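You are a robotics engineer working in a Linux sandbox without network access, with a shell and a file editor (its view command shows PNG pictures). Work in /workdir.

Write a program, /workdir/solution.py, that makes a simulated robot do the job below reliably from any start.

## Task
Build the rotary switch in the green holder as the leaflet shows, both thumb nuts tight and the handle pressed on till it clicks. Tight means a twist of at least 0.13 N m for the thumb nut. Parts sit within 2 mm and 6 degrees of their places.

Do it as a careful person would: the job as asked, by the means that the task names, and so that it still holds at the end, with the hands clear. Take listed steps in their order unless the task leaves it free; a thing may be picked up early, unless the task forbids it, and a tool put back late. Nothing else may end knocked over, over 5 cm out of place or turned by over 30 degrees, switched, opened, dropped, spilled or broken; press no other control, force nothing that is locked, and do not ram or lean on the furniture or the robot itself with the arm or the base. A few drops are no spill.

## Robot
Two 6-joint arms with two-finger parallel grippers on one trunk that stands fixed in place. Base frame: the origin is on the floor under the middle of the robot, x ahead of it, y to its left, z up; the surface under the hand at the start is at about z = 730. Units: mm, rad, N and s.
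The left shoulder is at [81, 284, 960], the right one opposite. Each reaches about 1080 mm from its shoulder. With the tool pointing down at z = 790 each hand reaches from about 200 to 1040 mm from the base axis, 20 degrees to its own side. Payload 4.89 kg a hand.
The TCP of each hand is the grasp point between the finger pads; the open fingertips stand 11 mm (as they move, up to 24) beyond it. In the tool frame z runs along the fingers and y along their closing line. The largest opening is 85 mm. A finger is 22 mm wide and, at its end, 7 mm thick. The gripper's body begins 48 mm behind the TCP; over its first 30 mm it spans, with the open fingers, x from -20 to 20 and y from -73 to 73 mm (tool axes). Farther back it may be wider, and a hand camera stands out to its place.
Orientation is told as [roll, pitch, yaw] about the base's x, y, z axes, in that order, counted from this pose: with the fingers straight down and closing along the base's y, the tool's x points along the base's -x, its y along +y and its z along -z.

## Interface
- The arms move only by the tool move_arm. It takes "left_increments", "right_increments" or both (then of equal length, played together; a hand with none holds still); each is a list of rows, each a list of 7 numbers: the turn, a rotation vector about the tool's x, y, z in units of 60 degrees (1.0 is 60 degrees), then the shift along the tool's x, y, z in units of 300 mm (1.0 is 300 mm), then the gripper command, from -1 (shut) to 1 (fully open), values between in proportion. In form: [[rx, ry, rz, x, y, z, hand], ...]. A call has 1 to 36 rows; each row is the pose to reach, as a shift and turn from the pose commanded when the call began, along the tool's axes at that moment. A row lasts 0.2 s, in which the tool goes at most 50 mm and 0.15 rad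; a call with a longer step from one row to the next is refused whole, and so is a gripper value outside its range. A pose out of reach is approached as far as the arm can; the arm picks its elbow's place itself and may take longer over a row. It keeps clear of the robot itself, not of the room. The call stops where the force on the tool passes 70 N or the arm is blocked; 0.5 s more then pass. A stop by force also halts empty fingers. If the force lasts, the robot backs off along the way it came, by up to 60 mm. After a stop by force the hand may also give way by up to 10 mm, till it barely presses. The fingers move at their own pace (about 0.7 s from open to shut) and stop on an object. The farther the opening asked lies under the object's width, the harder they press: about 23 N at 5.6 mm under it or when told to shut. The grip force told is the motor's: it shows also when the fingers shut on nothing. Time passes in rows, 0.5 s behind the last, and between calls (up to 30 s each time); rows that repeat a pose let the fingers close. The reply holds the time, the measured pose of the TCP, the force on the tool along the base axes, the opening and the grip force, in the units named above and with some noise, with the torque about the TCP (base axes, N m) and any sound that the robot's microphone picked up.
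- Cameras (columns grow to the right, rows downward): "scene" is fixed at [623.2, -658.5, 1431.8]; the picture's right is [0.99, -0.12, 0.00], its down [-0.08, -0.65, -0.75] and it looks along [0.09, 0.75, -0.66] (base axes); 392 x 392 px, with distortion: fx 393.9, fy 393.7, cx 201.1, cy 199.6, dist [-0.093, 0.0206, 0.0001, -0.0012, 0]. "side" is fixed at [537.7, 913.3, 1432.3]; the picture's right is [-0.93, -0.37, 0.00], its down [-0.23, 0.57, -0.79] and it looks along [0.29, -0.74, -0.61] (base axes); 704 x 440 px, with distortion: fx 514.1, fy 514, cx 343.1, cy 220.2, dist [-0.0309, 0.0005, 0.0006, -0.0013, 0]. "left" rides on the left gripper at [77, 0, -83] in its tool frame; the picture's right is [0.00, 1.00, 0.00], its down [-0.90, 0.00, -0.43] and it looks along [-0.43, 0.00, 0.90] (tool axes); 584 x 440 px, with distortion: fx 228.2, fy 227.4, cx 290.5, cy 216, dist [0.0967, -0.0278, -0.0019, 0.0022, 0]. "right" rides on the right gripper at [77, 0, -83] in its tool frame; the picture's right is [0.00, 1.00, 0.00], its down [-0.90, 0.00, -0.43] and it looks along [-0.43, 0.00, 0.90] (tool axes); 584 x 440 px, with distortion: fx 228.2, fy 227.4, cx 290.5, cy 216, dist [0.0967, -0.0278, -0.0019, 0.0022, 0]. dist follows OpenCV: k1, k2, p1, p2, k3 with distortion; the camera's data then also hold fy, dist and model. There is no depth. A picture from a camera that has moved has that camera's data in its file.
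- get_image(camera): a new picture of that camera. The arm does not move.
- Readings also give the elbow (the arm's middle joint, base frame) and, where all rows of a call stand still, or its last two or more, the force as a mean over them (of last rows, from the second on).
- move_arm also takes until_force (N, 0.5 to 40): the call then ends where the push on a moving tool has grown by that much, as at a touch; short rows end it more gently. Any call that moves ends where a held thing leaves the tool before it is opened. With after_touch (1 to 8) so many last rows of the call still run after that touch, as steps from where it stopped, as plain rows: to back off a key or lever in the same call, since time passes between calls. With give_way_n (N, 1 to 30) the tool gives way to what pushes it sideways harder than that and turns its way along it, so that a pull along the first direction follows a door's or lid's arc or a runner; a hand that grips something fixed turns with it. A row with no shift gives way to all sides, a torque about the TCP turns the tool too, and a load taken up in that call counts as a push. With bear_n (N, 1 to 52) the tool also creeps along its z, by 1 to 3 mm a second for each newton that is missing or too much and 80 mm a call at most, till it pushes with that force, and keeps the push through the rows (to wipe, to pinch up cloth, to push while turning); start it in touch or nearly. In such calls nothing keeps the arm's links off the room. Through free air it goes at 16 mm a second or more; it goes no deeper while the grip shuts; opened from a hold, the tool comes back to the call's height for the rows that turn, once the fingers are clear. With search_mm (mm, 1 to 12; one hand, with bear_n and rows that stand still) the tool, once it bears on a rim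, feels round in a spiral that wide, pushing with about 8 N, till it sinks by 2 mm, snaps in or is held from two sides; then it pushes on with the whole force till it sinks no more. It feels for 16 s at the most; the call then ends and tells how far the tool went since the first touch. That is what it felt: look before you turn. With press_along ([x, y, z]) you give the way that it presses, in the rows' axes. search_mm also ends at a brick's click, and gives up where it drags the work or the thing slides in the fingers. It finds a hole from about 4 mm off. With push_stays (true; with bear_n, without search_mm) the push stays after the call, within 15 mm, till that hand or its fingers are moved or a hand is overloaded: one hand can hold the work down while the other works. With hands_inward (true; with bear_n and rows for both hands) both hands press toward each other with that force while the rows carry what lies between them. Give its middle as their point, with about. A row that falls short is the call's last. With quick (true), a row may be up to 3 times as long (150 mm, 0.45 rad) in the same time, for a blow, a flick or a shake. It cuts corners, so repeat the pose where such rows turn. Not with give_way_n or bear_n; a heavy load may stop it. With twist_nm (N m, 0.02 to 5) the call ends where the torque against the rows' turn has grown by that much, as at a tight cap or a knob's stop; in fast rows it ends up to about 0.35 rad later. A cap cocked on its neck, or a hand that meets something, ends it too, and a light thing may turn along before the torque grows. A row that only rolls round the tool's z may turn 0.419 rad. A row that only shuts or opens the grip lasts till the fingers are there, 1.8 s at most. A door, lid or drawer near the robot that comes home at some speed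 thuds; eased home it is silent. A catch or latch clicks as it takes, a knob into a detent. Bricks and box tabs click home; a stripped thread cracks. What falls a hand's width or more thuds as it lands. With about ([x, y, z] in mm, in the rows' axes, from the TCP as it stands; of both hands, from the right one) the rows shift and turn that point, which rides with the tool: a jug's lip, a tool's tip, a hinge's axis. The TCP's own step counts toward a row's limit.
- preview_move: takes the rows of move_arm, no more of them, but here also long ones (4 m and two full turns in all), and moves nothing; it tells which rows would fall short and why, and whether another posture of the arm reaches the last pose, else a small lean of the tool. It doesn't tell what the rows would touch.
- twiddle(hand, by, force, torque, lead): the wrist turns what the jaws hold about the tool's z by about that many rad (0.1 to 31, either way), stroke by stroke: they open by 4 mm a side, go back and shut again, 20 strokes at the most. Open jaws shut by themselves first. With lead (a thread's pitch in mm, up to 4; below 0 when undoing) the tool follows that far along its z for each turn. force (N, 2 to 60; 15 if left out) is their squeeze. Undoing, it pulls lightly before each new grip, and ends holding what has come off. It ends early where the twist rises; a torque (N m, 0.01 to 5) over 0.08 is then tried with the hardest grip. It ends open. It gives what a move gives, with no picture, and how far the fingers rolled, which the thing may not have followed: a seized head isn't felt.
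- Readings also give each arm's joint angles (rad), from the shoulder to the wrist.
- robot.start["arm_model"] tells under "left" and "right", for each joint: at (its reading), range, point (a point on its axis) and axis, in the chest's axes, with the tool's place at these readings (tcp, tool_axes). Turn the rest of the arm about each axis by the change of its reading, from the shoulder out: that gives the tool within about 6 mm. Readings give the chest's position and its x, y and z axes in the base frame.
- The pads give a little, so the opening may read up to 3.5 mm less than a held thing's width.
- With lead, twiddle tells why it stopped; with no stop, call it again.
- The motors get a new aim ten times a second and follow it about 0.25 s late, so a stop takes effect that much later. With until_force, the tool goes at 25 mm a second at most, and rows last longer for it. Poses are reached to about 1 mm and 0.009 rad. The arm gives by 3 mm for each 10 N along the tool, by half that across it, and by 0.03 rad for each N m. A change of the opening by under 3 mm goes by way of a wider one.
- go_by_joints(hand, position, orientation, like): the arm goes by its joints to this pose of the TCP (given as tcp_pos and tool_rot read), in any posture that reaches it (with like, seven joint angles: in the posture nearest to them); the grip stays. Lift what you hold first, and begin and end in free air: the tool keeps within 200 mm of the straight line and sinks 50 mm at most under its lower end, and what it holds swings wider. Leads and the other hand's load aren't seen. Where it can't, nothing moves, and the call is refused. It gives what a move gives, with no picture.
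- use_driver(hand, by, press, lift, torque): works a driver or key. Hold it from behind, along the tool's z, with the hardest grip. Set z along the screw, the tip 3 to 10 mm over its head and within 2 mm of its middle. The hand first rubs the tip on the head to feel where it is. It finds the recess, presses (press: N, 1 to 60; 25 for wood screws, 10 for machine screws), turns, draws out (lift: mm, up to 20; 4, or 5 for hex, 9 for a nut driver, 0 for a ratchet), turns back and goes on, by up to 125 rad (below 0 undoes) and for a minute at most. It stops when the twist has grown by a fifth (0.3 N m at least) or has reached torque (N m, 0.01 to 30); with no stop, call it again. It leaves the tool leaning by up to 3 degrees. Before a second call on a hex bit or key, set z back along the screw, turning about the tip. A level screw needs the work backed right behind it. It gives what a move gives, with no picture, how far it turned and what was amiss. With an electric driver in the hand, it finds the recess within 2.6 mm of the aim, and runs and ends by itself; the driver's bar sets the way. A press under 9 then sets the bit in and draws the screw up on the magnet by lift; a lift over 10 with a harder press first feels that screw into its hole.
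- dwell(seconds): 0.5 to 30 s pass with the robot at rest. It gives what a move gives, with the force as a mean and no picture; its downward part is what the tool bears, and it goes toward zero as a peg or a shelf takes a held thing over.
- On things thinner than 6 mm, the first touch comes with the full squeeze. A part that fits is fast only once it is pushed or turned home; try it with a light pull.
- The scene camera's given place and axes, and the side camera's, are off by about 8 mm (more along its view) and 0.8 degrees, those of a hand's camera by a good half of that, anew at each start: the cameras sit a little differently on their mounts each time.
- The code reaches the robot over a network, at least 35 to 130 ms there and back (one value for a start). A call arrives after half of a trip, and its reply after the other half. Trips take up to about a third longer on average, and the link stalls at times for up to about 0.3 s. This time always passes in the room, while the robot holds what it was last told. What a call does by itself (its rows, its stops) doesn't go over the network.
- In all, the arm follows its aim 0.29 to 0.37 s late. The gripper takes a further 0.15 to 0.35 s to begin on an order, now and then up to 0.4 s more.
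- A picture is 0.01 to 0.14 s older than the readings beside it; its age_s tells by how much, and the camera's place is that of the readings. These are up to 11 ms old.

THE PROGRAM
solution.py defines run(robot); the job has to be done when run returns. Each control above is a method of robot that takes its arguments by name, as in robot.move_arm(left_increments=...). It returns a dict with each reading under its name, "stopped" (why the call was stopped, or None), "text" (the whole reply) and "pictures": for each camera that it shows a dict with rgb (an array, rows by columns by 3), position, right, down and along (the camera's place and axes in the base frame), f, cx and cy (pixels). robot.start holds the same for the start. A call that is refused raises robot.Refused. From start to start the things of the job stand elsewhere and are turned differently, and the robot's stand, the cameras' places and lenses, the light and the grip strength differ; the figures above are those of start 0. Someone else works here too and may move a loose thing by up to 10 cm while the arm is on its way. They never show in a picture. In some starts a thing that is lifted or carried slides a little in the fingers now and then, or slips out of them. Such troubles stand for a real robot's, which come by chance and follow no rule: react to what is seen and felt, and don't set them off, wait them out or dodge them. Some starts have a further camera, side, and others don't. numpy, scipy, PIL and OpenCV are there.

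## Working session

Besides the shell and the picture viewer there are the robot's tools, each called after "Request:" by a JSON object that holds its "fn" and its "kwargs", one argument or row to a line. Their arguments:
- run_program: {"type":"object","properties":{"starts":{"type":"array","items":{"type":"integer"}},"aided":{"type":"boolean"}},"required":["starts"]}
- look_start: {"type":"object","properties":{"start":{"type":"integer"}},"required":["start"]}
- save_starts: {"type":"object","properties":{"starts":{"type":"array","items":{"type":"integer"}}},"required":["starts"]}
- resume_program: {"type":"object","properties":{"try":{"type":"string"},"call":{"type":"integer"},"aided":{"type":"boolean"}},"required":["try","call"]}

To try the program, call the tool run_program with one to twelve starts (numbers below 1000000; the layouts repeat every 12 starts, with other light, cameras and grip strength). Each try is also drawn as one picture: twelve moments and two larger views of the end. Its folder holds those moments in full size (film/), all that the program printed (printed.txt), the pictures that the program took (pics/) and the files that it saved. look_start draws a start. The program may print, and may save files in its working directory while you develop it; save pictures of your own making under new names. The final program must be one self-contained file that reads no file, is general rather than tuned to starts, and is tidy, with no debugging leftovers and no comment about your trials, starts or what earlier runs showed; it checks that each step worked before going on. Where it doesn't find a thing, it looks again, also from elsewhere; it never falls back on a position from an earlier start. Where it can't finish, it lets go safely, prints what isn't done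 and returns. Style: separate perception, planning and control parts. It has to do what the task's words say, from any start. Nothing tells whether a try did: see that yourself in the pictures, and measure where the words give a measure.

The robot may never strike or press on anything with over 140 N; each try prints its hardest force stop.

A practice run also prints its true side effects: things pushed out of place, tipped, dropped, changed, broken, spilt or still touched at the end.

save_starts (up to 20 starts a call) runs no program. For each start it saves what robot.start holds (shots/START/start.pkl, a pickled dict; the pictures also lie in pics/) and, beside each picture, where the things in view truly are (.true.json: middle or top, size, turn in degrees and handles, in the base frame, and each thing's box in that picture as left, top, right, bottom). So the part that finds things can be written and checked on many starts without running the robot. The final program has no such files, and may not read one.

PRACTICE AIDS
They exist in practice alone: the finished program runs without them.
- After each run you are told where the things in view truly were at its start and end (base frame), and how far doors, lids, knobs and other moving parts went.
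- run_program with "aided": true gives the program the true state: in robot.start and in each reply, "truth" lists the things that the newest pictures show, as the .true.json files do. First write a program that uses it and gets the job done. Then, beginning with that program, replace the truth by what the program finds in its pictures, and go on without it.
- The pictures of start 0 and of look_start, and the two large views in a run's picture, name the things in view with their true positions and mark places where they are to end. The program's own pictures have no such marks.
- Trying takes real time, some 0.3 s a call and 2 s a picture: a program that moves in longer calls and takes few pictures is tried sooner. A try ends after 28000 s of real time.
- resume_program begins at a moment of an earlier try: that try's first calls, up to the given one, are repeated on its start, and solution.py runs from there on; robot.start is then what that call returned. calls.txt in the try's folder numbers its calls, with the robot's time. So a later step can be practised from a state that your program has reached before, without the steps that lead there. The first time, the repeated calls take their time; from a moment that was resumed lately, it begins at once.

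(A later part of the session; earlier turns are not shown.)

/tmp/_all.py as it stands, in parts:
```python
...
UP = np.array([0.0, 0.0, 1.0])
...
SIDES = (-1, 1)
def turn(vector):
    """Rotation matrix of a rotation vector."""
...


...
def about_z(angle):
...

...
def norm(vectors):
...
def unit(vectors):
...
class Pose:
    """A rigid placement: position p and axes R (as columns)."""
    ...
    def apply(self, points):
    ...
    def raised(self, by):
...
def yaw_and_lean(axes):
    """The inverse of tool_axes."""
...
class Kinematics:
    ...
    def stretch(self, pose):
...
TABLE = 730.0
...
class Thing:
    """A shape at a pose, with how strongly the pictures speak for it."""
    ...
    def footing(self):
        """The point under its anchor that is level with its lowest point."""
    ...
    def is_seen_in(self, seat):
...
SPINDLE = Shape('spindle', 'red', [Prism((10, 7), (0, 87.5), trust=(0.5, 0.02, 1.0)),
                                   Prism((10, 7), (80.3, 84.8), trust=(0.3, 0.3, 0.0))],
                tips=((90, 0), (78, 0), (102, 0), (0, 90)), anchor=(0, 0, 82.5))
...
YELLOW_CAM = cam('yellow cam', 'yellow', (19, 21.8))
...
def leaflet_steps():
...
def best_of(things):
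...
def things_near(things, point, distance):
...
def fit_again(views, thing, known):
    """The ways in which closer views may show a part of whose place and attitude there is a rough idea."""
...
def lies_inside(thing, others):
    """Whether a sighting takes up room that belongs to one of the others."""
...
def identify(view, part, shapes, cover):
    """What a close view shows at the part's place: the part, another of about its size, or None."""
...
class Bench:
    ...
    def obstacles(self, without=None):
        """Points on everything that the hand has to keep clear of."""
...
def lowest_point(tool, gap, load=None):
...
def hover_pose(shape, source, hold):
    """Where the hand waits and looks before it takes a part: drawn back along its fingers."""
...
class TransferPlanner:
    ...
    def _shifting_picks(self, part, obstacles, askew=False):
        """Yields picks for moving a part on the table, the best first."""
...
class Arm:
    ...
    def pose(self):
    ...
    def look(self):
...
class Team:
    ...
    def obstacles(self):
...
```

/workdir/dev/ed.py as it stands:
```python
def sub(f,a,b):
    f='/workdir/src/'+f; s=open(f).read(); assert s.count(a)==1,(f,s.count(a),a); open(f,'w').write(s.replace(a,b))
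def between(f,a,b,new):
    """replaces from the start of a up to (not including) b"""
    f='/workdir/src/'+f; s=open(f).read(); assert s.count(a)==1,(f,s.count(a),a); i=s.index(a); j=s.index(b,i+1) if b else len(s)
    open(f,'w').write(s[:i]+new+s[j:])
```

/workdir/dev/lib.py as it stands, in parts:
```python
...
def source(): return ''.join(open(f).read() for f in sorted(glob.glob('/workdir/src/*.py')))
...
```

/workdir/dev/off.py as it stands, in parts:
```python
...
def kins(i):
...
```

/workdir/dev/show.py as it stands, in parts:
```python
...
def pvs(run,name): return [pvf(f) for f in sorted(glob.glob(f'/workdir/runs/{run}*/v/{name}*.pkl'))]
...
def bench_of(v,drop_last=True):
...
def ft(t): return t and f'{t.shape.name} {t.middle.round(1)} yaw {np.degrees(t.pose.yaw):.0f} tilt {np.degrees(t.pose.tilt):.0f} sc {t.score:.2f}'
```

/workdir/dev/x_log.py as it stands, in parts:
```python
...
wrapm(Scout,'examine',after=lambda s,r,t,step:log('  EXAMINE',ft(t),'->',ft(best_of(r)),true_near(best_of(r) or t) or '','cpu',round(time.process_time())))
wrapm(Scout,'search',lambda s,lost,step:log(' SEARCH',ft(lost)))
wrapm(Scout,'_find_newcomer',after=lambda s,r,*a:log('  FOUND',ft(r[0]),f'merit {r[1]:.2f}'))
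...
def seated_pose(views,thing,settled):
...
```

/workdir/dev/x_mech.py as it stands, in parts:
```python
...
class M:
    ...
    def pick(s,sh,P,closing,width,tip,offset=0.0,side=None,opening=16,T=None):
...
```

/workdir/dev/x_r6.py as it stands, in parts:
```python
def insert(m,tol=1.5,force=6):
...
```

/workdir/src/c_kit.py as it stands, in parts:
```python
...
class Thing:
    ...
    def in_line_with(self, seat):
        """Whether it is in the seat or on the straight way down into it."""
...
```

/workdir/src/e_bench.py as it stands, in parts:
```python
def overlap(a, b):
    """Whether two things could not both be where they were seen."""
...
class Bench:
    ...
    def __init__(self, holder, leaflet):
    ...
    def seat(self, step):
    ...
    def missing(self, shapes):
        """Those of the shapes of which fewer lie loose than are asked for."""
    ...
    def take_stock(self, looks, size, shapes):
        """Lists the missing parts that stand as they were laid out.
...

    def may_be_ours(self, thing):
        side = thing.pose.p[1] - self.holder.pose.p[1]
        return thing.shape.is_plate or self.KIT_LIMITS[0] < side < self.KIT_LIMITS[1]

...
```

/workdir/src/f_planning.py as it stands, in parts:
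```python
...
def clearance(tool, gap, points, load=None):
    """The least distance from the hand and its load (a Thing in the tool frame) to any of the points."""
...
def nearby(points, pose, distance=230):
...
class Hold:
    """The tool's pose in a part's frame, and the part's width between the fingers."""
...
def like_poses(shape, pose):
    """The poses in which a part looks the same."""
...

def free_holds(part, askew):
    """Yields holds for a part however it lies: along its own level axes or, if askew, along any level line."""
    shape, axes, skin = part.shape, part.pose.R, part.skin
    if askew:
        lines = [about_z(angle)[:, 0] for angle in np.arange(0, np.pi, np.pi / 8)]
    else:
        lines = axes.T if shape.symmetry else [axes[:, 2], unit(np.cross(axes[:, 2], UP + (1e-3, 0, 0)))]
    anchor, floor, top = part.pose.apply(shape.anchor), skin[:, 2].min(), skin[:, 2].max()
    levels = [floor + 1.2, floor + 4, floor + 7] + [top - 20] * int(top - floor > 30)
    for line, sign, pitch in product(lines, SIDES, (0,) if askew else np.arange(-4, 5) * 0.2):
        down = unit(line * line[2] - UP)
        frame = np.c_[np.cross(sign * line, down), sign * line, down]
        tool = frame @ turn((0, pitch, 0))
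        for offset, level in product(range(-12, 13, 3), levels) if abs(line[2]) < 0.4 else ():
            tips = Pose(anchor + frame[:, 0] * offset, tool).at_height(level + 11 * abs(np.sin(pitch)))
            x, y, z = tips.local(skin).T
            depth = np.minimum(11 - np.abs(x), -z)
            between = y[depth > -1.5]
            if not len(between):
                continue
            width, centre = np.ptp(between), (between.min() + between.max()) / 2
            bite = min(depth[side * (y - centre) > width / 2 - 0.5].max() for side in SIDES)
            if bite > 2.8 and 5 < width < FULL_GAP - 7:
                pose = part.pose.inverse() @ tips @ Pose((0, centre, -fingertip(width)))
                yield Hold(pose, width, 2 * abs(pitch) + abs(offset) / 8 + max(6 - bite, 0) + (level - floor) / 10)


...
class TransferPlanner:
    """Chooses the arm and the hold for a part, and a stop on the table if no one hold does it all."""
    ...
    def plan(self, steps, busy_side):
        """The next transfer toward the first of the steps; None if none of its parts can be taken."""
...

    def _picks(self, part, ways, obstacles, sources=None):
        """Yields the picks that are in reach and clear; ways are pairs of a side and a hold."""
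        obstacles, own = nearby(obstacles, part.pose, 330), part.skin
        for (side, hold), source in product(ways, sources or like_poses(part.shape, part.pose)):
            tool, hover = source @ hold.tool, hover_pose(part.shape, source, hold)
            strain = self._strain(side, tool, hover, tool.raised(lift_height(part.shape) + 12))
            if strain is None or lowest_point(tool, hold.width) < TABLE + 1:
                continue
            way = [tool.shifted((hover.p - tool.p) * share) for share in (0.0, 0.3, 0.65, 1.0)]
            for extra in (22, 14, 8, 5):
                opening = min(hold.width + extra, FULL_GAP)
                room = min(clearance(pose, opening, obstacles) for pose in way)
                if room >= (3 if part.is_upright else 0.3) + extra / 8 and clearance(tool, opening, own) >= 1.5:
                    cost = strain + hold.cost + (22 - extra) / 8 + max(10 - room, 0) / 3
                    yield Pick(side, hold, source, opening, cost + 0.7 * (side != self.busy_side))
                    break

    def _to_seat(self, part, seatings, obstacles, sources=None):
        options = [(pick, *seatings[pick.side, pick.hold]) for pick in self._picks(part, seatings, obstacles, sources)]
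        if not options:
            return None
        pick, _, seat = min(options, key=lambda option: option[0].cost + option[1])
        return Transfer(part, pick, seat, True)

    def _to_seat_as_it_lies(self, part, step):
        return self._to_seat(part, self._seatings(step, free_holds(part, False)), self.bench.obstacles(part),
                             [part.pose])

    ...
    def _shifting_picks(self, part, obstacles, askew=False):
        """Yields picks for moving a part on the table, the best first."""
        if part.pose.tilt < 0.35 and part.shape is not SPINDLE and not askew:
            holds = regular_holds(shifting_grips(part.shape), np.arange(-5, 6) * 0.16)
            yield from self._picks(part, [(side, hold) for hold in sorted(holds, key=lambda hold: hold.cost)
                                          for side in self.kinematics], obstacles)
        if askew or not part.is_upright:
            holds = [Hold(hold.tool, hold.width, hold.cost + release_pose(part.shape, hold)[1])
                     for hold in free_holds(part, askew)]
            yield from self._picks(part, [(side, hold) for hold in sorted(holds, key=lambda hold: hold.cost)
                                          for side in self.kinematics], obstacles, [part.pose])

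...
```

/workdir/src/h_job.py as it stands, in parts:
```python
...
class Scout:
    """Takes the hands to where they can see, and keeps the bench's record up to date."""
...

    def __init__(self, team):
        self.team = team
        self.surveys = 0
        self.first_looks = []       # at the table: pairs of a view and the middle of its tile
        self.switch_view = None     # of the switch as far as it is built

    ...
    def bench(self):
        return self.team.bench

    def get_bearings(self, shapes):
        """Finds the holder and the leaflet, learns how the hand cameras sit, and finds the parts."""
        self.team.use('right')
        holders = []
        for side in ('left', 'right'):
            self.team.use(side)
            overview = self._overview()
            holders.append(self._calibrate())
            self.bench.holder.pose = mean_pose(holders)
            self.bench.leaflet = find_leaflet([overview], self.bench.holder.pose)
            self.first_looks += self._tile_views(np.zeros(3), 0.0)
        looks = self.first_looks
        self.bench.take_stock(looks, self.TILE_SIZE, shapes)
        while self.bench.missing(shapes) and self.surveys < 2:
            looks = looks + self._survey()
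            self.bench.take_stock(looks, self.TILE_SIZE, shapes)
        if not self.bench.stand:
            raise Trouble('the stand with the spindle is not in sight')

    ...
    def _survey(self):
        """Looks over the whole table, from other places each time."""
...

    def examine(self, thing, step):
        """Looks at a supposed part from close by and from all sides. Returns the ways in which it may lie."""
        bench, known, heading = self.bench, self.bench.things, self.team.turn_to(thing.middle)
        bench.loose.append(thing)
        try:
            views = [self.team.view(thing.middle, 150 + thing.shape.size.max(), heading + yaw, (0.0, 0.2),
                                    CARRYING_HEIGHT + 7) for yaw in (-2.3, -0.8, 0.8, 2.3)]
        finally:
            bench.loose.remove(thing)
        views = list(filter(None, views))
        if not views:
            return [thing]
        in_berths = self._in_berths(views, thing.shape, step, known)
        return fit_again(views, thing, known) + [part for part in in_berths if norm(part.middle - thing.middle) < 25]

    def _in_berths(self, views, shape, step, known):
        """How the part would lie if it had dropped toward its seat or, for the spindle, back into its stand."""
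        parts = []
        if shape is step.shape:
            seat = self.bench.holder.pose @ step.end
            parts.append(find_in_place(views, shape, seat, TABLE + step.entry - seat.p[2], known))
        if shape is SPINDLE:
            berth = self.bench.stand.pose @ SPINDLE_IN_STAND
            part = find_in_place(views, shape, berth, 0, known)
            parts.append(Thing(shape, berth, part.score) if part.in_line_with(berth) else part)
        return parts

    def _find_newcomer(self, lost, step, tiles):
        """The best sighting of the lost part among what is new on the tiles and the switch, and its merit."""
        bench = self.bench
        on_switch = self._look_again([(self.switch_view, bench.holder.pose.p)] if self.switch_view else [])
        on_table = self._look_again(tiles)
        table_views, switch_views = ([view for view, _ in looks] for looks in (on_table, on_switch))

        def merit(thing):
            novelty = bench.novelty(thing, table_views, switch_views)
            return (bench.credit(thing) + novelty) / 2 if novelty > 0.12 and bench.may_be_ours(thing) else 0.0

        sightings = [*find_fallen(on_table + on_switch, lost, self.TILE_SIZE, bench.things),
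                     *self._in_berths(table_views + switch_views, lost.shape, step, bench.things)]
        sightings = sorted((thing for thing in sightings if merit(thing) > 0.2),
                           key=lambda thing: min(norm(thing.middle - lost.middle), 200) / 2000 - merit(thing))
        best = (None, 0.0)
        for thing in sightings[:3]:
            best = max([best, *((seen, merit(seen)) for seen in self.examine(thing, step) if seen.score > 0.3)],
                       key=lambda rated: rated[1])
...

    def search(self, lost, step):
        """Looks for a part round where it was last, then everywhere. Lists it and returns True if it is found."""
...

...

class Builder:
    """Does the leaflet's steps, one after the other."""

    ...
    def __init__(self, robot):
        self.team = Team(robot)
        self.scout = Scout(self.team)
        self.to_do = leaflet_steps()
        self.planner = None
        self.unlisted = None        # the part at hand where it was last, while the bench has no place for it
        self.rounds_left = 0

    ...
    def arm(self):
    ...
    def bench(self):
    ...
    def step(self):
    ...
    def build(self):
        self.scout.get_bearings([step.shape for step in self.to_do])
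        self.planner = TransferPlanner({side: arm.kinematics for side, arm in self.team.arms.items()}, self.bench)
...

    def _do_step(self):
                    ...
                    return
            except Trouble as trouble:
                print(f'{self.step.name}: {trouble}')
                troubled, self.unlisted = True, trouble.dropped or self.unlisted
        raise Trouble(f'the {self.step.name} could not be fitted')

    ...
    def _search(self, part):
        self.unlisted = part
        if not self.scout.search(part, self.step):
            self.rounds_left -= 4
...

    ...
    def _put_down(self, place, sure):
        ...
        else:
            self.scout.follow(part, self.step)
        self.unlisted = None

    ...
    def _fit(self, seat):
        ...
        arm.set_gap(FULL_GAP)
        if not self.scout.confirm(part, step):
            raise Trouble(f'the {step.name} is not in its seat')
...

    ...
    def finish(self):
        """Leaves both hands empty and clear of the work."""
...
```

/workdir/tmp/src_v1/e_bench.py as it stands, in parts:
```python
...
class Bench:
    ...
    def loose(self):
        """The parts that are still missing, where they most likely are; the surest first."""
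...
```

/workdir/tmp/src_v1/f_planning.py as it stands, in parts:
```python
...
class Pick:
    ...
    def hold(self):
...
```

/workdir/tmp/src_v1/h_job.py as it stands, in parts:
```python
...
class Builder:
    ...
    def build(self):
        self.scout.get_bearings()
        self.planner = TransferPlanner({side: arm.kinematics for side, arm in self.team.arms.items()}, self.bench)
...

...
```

```bash
cd /workdir/dev; cat > t_ed.py <<'E'
from ed import *
between('f_planning.py','def free_holds(part, askew):','''            tips = Pose(anchor''','''def free_holds(part, anyhow):
    """Yields holds for a part however it lies: at its anchor and along its own level axes, or anyhow."""
    shape, axes, skin = part.shape, part.pose.R, part.skin
    lines = axes.T if shape.symmetry else [axes[:, 2], unit(np.cross(axes[:, 2], UP + (1e-3, 0, 0)))]
    lines = [(line, 0) for line in lines if abs(line[2]) < 0.4]
    if anyhow:
        lines += [(about_z(angle)[:, 0], 8) for angle in np.arange(0, np.pi, np.pi / 8)]
    anchor, floor, top = part.pose.apply(shape.anchor), skin[:, 2].min(), skin[:, 2].max()
    levels = [floor + 1.2, floor + 4, floor + 7] + [top - 20] * int(top - floor > 30)
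    for (line, surcharge), sign, pitch in product(lines, SIDES, np.linspace(-0.8, 0.8, 5 if anyhow else 9)):
        down = unit(line * line[2] - UP)
        frame = np.c_[np.cross(sign * line, down), sign * line, down]
        tool, extent = frame @ turn((0, pitch, 0)), (skin - anchor) @ frame[:, 0]
        offsets = np.arange(extent.min() - 6, extent.max() + 7, 4) if anyhow else range(-12, 13, 3)
        for offset, level in product(offsets, levels):
''')
sub('f_planning.py','''                yield Hold(pose, width, 2 * abs(pitch) + abs(offset) / 8 + max(6 - bite, 0) + (level - floor) / 10)''',
'''                yield Hold(pose, width, surcharge + 2 * abs(pitch) + abs(offset) / 8 + max(6 - bite, 0)
                           + (level - floor) / 10)''')
s=open('/workdir/src/f_planning.py').read().replace('askew','anyhow'); open('/workdir/src/f_planning.py','w').write(s)
E
python t_ed.py; cat > t_tmp.py <<'E'
from show import *
for run,pat,lay,name in (('021_start4008','*spindle_examine',0,'spindle'),('021_start3010','*redcam_examine',10,'red cam')):
    vs=pvs(run,pat); vs=vs[:4] if lay==0 else vs[-4:]; B=bench_of(vs[0]); t=vs[0].loose[-1]; r=best_of(fit_again(vs,t,B.things)); print(ft(r),B.holder.pose.p)
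    B.loose.insert(0,r); P=TransferPlanner(kins(lay),B); steps=leaflet_steps(); steps=steps[[s.name for s in steps].index(name):]
    t0=time.time(); T=P.plan(steps,'left'); print(time.time()-t0)
    if T: tool=T.pick.source@T.pick.hold.tool; print(ft(T.part),T.final,T.pick.side,T.pick.hold.width,T.pick.opening,tool.p,yaw_and_lean(tool.R),T.pick.cost)
    else:
        H=list(free_holds(r,True)); ob=nearby(B.obstacles(r),r.pose); print(len(H),max(clearance(r.pose@h.tool,h.width+5,ob) for h in H))
E
python t_tmp.py
```

```text
spindle [769.6 103.7 733.5] yaw 4 tilt 90 sc 0.61 [839.88 104.83 730.  ]
10.005531787872314
spindle [769.6 103.7 733.5] yaw 4 tilt 90 sc 0.61 False left 10.000000000000098 15.000000000000098 [767.95 129.94 755.7 ] (np.float64(-1.5067342983505954), array([0., 0.])) 14.546297848364501
red cam [1001.6  -29.7  735.4] yaw 116 tilt 0 sc 0.66 [840.22 -44.71 730.  ]
3.617826461791992
643 10.686584507209528
```

```bash
cd /workdir/dev; cat > t_tmp.py <<'E'
from show import *
vs=pvs('021_start3010','*redcam_examine')[-4:]; B=bench_of(vs[0]); t=vs[0].loose[-1]; r=best_of(fit_again(vs,t,B.things)); print(ft(r),B.leaflet.pose.p)
for o in things_near(B.things,r.pose.p,60): print('  ',ft(o))
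B.loose.insert(0,r); K=kins(10); P=TransferPlanner(K,B); ob=nearby(B.obstacles(r),r.pose,330)
H=list(free_holds(r,True)); out=[]
for h in H:
    tool=r.pose@h.tool; hv=hover_pose(r.shape,r.pose,h); c=min(clearance(p,h.width+5,ob) for p in (tool,hv))
    st=min(max(k.stretch(tool),k.stretch(hv),k.stretch(tool.raised(26))) for k in K.values())
    out.append((round(st,3),round(c,1),*yaw_and_lean(tool.R)[1].round(1),round(np.degrees(yaw_and_lean(tool.R)[0])),round(h.width,1),round(lowest_point(tool,h.width)-730,1),round(clearance(tool,h.width+5,r.skin),1)))
seen=set()
for o in sorted(out,key=lambda o:-o[1]):
    if o[0]<.995 and o[2:5] not in seen and o[1]>0: seen.add(o[2:5]); print(np.array(o))
print(len(list(islice(P._shifting_picks(r,B.obstacles(r),True),24))))
E
python t_tmp.py | head -40
```

```text
red cam [1001.6  -29.7  735.4] yaw 116 tilt 0 sc 0.66 [1018.72  -44.71  734.5 ]
   leaflet [1092.5  -44.7  863.4] yaw 0 tilt 60 sc 1.00
[ 0.99  6.6   0.4   0.2  22.   23.7   1.2   2.5 ]
[   0.99    4.      0.4     0.2  -158.     23.7     1.2     2.5 ]
[  0.96   3.5    0.6   -0.6  135.    17.8    1.2    2.5 ]
[  0.97   2.9    0.6   -0.6  -45.    17.8    4.     2.5 ]
[   0.99    2.7     0.4     0.2  -154.     23.7     1.2     2.5 ]
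[ 0.99  1.9   0.4   0.2  26.   23.7   1.2   2.5 ]
[  0.99   0.1    0.4   -0.7  116.    17.     1.2    2.5 ]
0
```

```bash
cd /workdir/dev; cat > t_ed.py <<'E'
from ed import *
sub('f_planning.py','np.linspace(-0.8, 0.8, 5 if anyhow else 9)','np.linspace(-0.8, 0.8, 9)')
sub('f_planning.py','''    def _picks(self, part, ways, obstacles, sources=None):
        """Yields the picks that are in reach and clear; ways are pairs of a side and a hold."""
        obstacles, own = nearby(obstacles, part.pose, 330), part.skin
        for (side, hold), source in product(ways, sources or like_poses(part.shape, part.pose)):''','''    def _picks(self, part, ways, obstacles, free=False):
        """Yields the picks that are in reach and clear; ways are pairs of a side and a hold.

        Free holds refer to the part just as it lies, and make do with less room.
        """
        obstacles, own = nearby(obstacles, part.pose, 330), part.skin
        for (side, hold), source in product(ways, [part.pose] if free else like_poses(part.shape, part.pose)):''')
sub('f_planning.py','(3 if part.is_upright else 0.3)','(3 if part.is_upright and not free else 0.3)')
sub('f_planning.py','''    def _to_seat(self, part, seatings, obstacles, sources=None):
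        options = [(pick, *seatings[pick.side, pick.hold]) for pick in self._picks(part, seatings, obstacles, sources)]''','''    def _to_seat(self, part, seatings, obstacles, free=False):
        options = [(pick, *seatings[pick.side, pick.hold]) for pick in self._picks(part, seatings, obstacles, free)]''')
sub('f_planning.py','''self.bench.obstacles(part),
                             [part.pose])''','''self.bench.obstacles(part), True)''')
sub('f_planning.py','obstacles, [part.pose])','obstacles, True)')
# Scout shares the list of steps
f='h_job.py'
sub(f,'''    def __init__(self, team):
        self.team = team
        self.surveys = 0''','''    def __init__(self, team, to_do):
        self.team, self.to_do = team, to_do
        self.surveys = 0''')
sub(f,'''        return self.team.bench

    def get_bearings(self, shapes):''','''        return self.team.bench

    @property
    def shapes(self):
        """Those of the parts that have still to be fitted."""
        return [step.shape for step in self.to_do]

    def get_bearings(self):''')
sub(f,'''        self.bench.take_stock(looks, self.TILE_SIZE, shapes)
        while self.bench.missing(shapes) and self.surveys < 2:
            looks = looks + self._survey()
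            self.bench.take_stock(looks, self.TILE_SIZE, shapes)''','''        self.bench.take_stock(looks, self.TILE_SIZE, self.shapes)
        while self.bench.missing(self.shapes) and self.surveys < 2:
            looks = looks + self._survey()
            self.bench.take_stock(looks, self.TILE_SIZE, self.shapes)''')
sub(f,'def examine(self, thing, step):','def examine(self, thing):')
sub(f,'self._in_berths(views, thing.shape, step, known)','self._in_berths(views, thing.shape, known)')
sub(f,'def _in_berths(self, views, shape, step, known):','def _in_berths(self, views, shape, known):')
sub(f,'''        parts = []
        if shape is step.shape:''','''        parts, step = [], self.to_do[0]
        if shape is step.shape:''')
sub(f,'def _find_newcomer(self, lost, step, tiles):','def _find_newcomer(self, lost, tiles):')
sub(f,'lost.shape, step, bench.things)]','lost.shape, bench.things)]')
sub(f,'for seen in self.examine(thing, step) if','for seen in self.examine(thing) if')
between(f,'    def search(self, lost, step):','class Builder:','''    def search(self, lost):
        """Looks for a part round where it was last, then everywhere. Lists it and returns True if it is found."""
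        tiles = sorted(self.first_looks, key=lambda look: norm((look[1] - lost.middle)[:2]))
        for count, enough in ((4, 0.34), (len(tiles), 0.26)):
            part, merit = self._find_newcomer(lost, tiles[:count])
            if merit > enough:
                self.bench.loose.insert(0, part)
                return True
        self.bench.renew_stock(self._survey() + self._survey(), self.TILE_SIZE, self.shapes)
        if lost.shape in self.bench.missing(self.shapes):
            print(f'No {lost.shape.name} in sight.')
            return False
        return True

    def follow(self, thing):
        """Finds out where and how a part has come to rest that was let go in this pose."""
        known, dropped = self.bench.things, Thing(thing.shape, thing.pose.raised(TABLE - thing.footing[2]))
        seen = best_of(part for part in self.examine(dropped) if not lies_inside(part, known))
        if seen and seen.score > 0.42:
            self.bench.loose.insert(0, seen)
        else:
            self.search(thing)

    def confirm(self, part):
        """Whether a part is in its seat. The hand begins over the switch with its fingers open."""
        view = self.team.arm.look()
        if not seated_pose([view], part, self.bench.settled).is_seen_in(part.pose):
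            seen = best_of(self.examine(part))
            if not (seen and seen.is_seen_in(part.pose)):
                return False
        self.switch_view = view
        return True


''')
sub(f,'''        self.scout = Scout(self.team)
        self.to_do = leaflet_steps()
''','''        self.to_do = leaflet_steps()
        self.scout = Scout(self.team, self.to_do)
''')
sub(f,'self.scout.get_bearings([step.shape for step in self.to_do])','self.scout.get_bearings()')
sub(f,'self.scout.search(part, self.step)','self.scout.search(part)')
sub(f,'self.scout.follow(part, self.step)','self.scout.follow(part)')
sub(f,'self.scout.confirm(part, step)','self.scout.confirm(part)')
sub('e_bench.py','''    def may_be_ours(self, thing):''','''    def renew_stock(self, looks, size, shapes):
        """Lists the standing parts afresh, in case one was mistaken for another. Those that do not show are kept."""
        before = self.loose
        self.loose = [part for part in before if part.shape is SPINDLE or not part.is_upright]
        self.take_stock(looks, size, shapes)
        for part in before:
            if part.shape in self.missing(shapes) and not any(overlap(part, other) for other in self.loose):
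                self.loose.append(part)

    def may_be_ours(self, thing):''')
sub(f,'''    except Trouble as trouble:
        print(f'Giving up: {trouble}. Not done: {", ".join(step.name for step in builder.to_do)}.')
    builder.finish()''','''    except Exception as error:
        print(f'Giving up: {error}. Not done: {", ".join(step.name for step in builder.to_do)}.')
    builder.finish()''')
sub(f,'''            except Trouble as trouble:
                print(f'While finishing: {trouble}')''','''            except Exception as error:
                print(f'While finishing: {error}')''')
E
python t_ed.py; sed -i 's/lambda s,r,t,step:log(.  EXAMINE./lambda s,r,t:log("  EXAMINE"/; s/lambda s,lost,step:log/lambda s,lost:log/' x_log.py; python build.py x_log; cat > t_tmp.py <<'E'
from show import *
for run,pat,lay,name in (('021_start4008','*spindle_examine',0,'spindle'),('021_start3010','*redcam_examine',10,'red cam')):
    vs=pvs(run,pat); vs=vs[:4] if lay==0 else vs[-4:]; B=bench_of(vs[0]); t=vs[0].loose[-1]; r=best_of(fit_again(vs,t,B.things)); print(ft(r),B.holder.pose.p)
    B.loose.insert(0,r); P=TransferPlanner(kins(lay),B); steps=leaflet_steps(); steps=steps[[s.name for s in steps].index(name):]
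    t0=time.time(); T=P.plan(steps,'left'); print(time.time()-t0)
    if T: tool=T.pick.source@T.pick.hold.tool; print(ft(T.part),T.final,T.pick.side,T.pick.hold.width,T.pick.opening,tool.p,yaw_and_lean(tool.R),T.pick.cost)
v=[v for v in pvs('021_start4011','*yellowcam_look_at')][0]; t=[t for t in v.loose if t.shape is YELLOW_CAM][0]; print(ft(t),ft(identify(v,t,[o.shape for o in v.loose],v.settled)))
E
python t_tmp.py; awk 'length>120' ../src/*.py
```

```text
2398 lines
spindle [769.6 103.7 733.5] yaw 4 tilt 90 sc 0.61 [839.88 104.83 730.  ]
8.841041088104248
spindle [769.6 103.7 733.5] yaw 4 tilt 90 sc 0.61 False left 10.000000000000098 15.000000000000098 [767.95 129.94 755.7 ] (np.float64(-1.5067342983505954), array([0., 0.])) 14.546297848364501
red cam [1001.6  -29.7  735.4] yaw 116 tilt 0 sc 0.66 [840.22 -44.71 730.  ]
6.289567470550537
red cam [1001.6  -29.7  735.4] yaw 116 tilt 0 sc 0.66 False right 23.66708683207903 37.66708683207903 [990.77 -35.11 757.36] (np.float64(-2.6819292574366065), array([0.54, 0.27])) 8.220005874364649
yellow cam [881.6 -79.9 735.4] yaw -72 tilt 0 sc 0.76 yellow cam [882.1 -79.7 735.4] yaw -73 tilt 0 sc 0.58
        return self.score > 0.3 and self.in_line_with(seat) and self.pose.tilt < 0.1 and norm(self.pose.p - seat.p) < 2.6
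                if room >= (3 if part.is_upright and not free else 0.3) + extra / 8 and clearance(tool, opening, own) >= 1.5:
```

```bash
cd /workdir/dev; cat > t_ed.py <<'E'
from ed import *
sub('c_kit.py','''        return self.score > 0.3 and self.in_line_with(seat) and self.pose.tilt < 0.1 and norm(self.pose.p - seat.p) < 2.6''',
'''        return (self.score > 0.3 and self.in_line_with(seat) and self.pose.tilt < 0.1
                and norm(self.pose.p - seat.p) < 2.6)''')
sub('f_planning.py','''                if room >= (3 if part.is_upright and not free else 0.3) + extra / 8 and clearance(tool, opening, own) >= 1.5:''',
'''                if room >= least_room + extra / 8 and clearance(tool, opening, own) >= 1.5:''')
sub('f_planning.py','''        obstacles, own = nearby(obstacles, part.pose, 330), part.skin
''','''        obstacles, own = nearby(obstacles, part.pose, 330), part.skin
        least_room = 3.0 if part.is_upright and not free else 0.3
''')
E
python t_ed.py; python build.py x_log; python -m pyflakes ../solution.py 2>&1 | head; python t_plan.py no 0
```

```text
2400 lines
python3.13: No module named pyflakes
0 8s rear:Lp0.2o8 spin:Rp0.4 deck:L red:Lp0.2 brid:L brid:L deck:L yell:L brid:L brid:Rp0.2 deck:L blue:L brid:L brid:Rp0.3>L fron:Lp0.2o9>L thum:L thum:L mark:L hand:Rp0.2
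```

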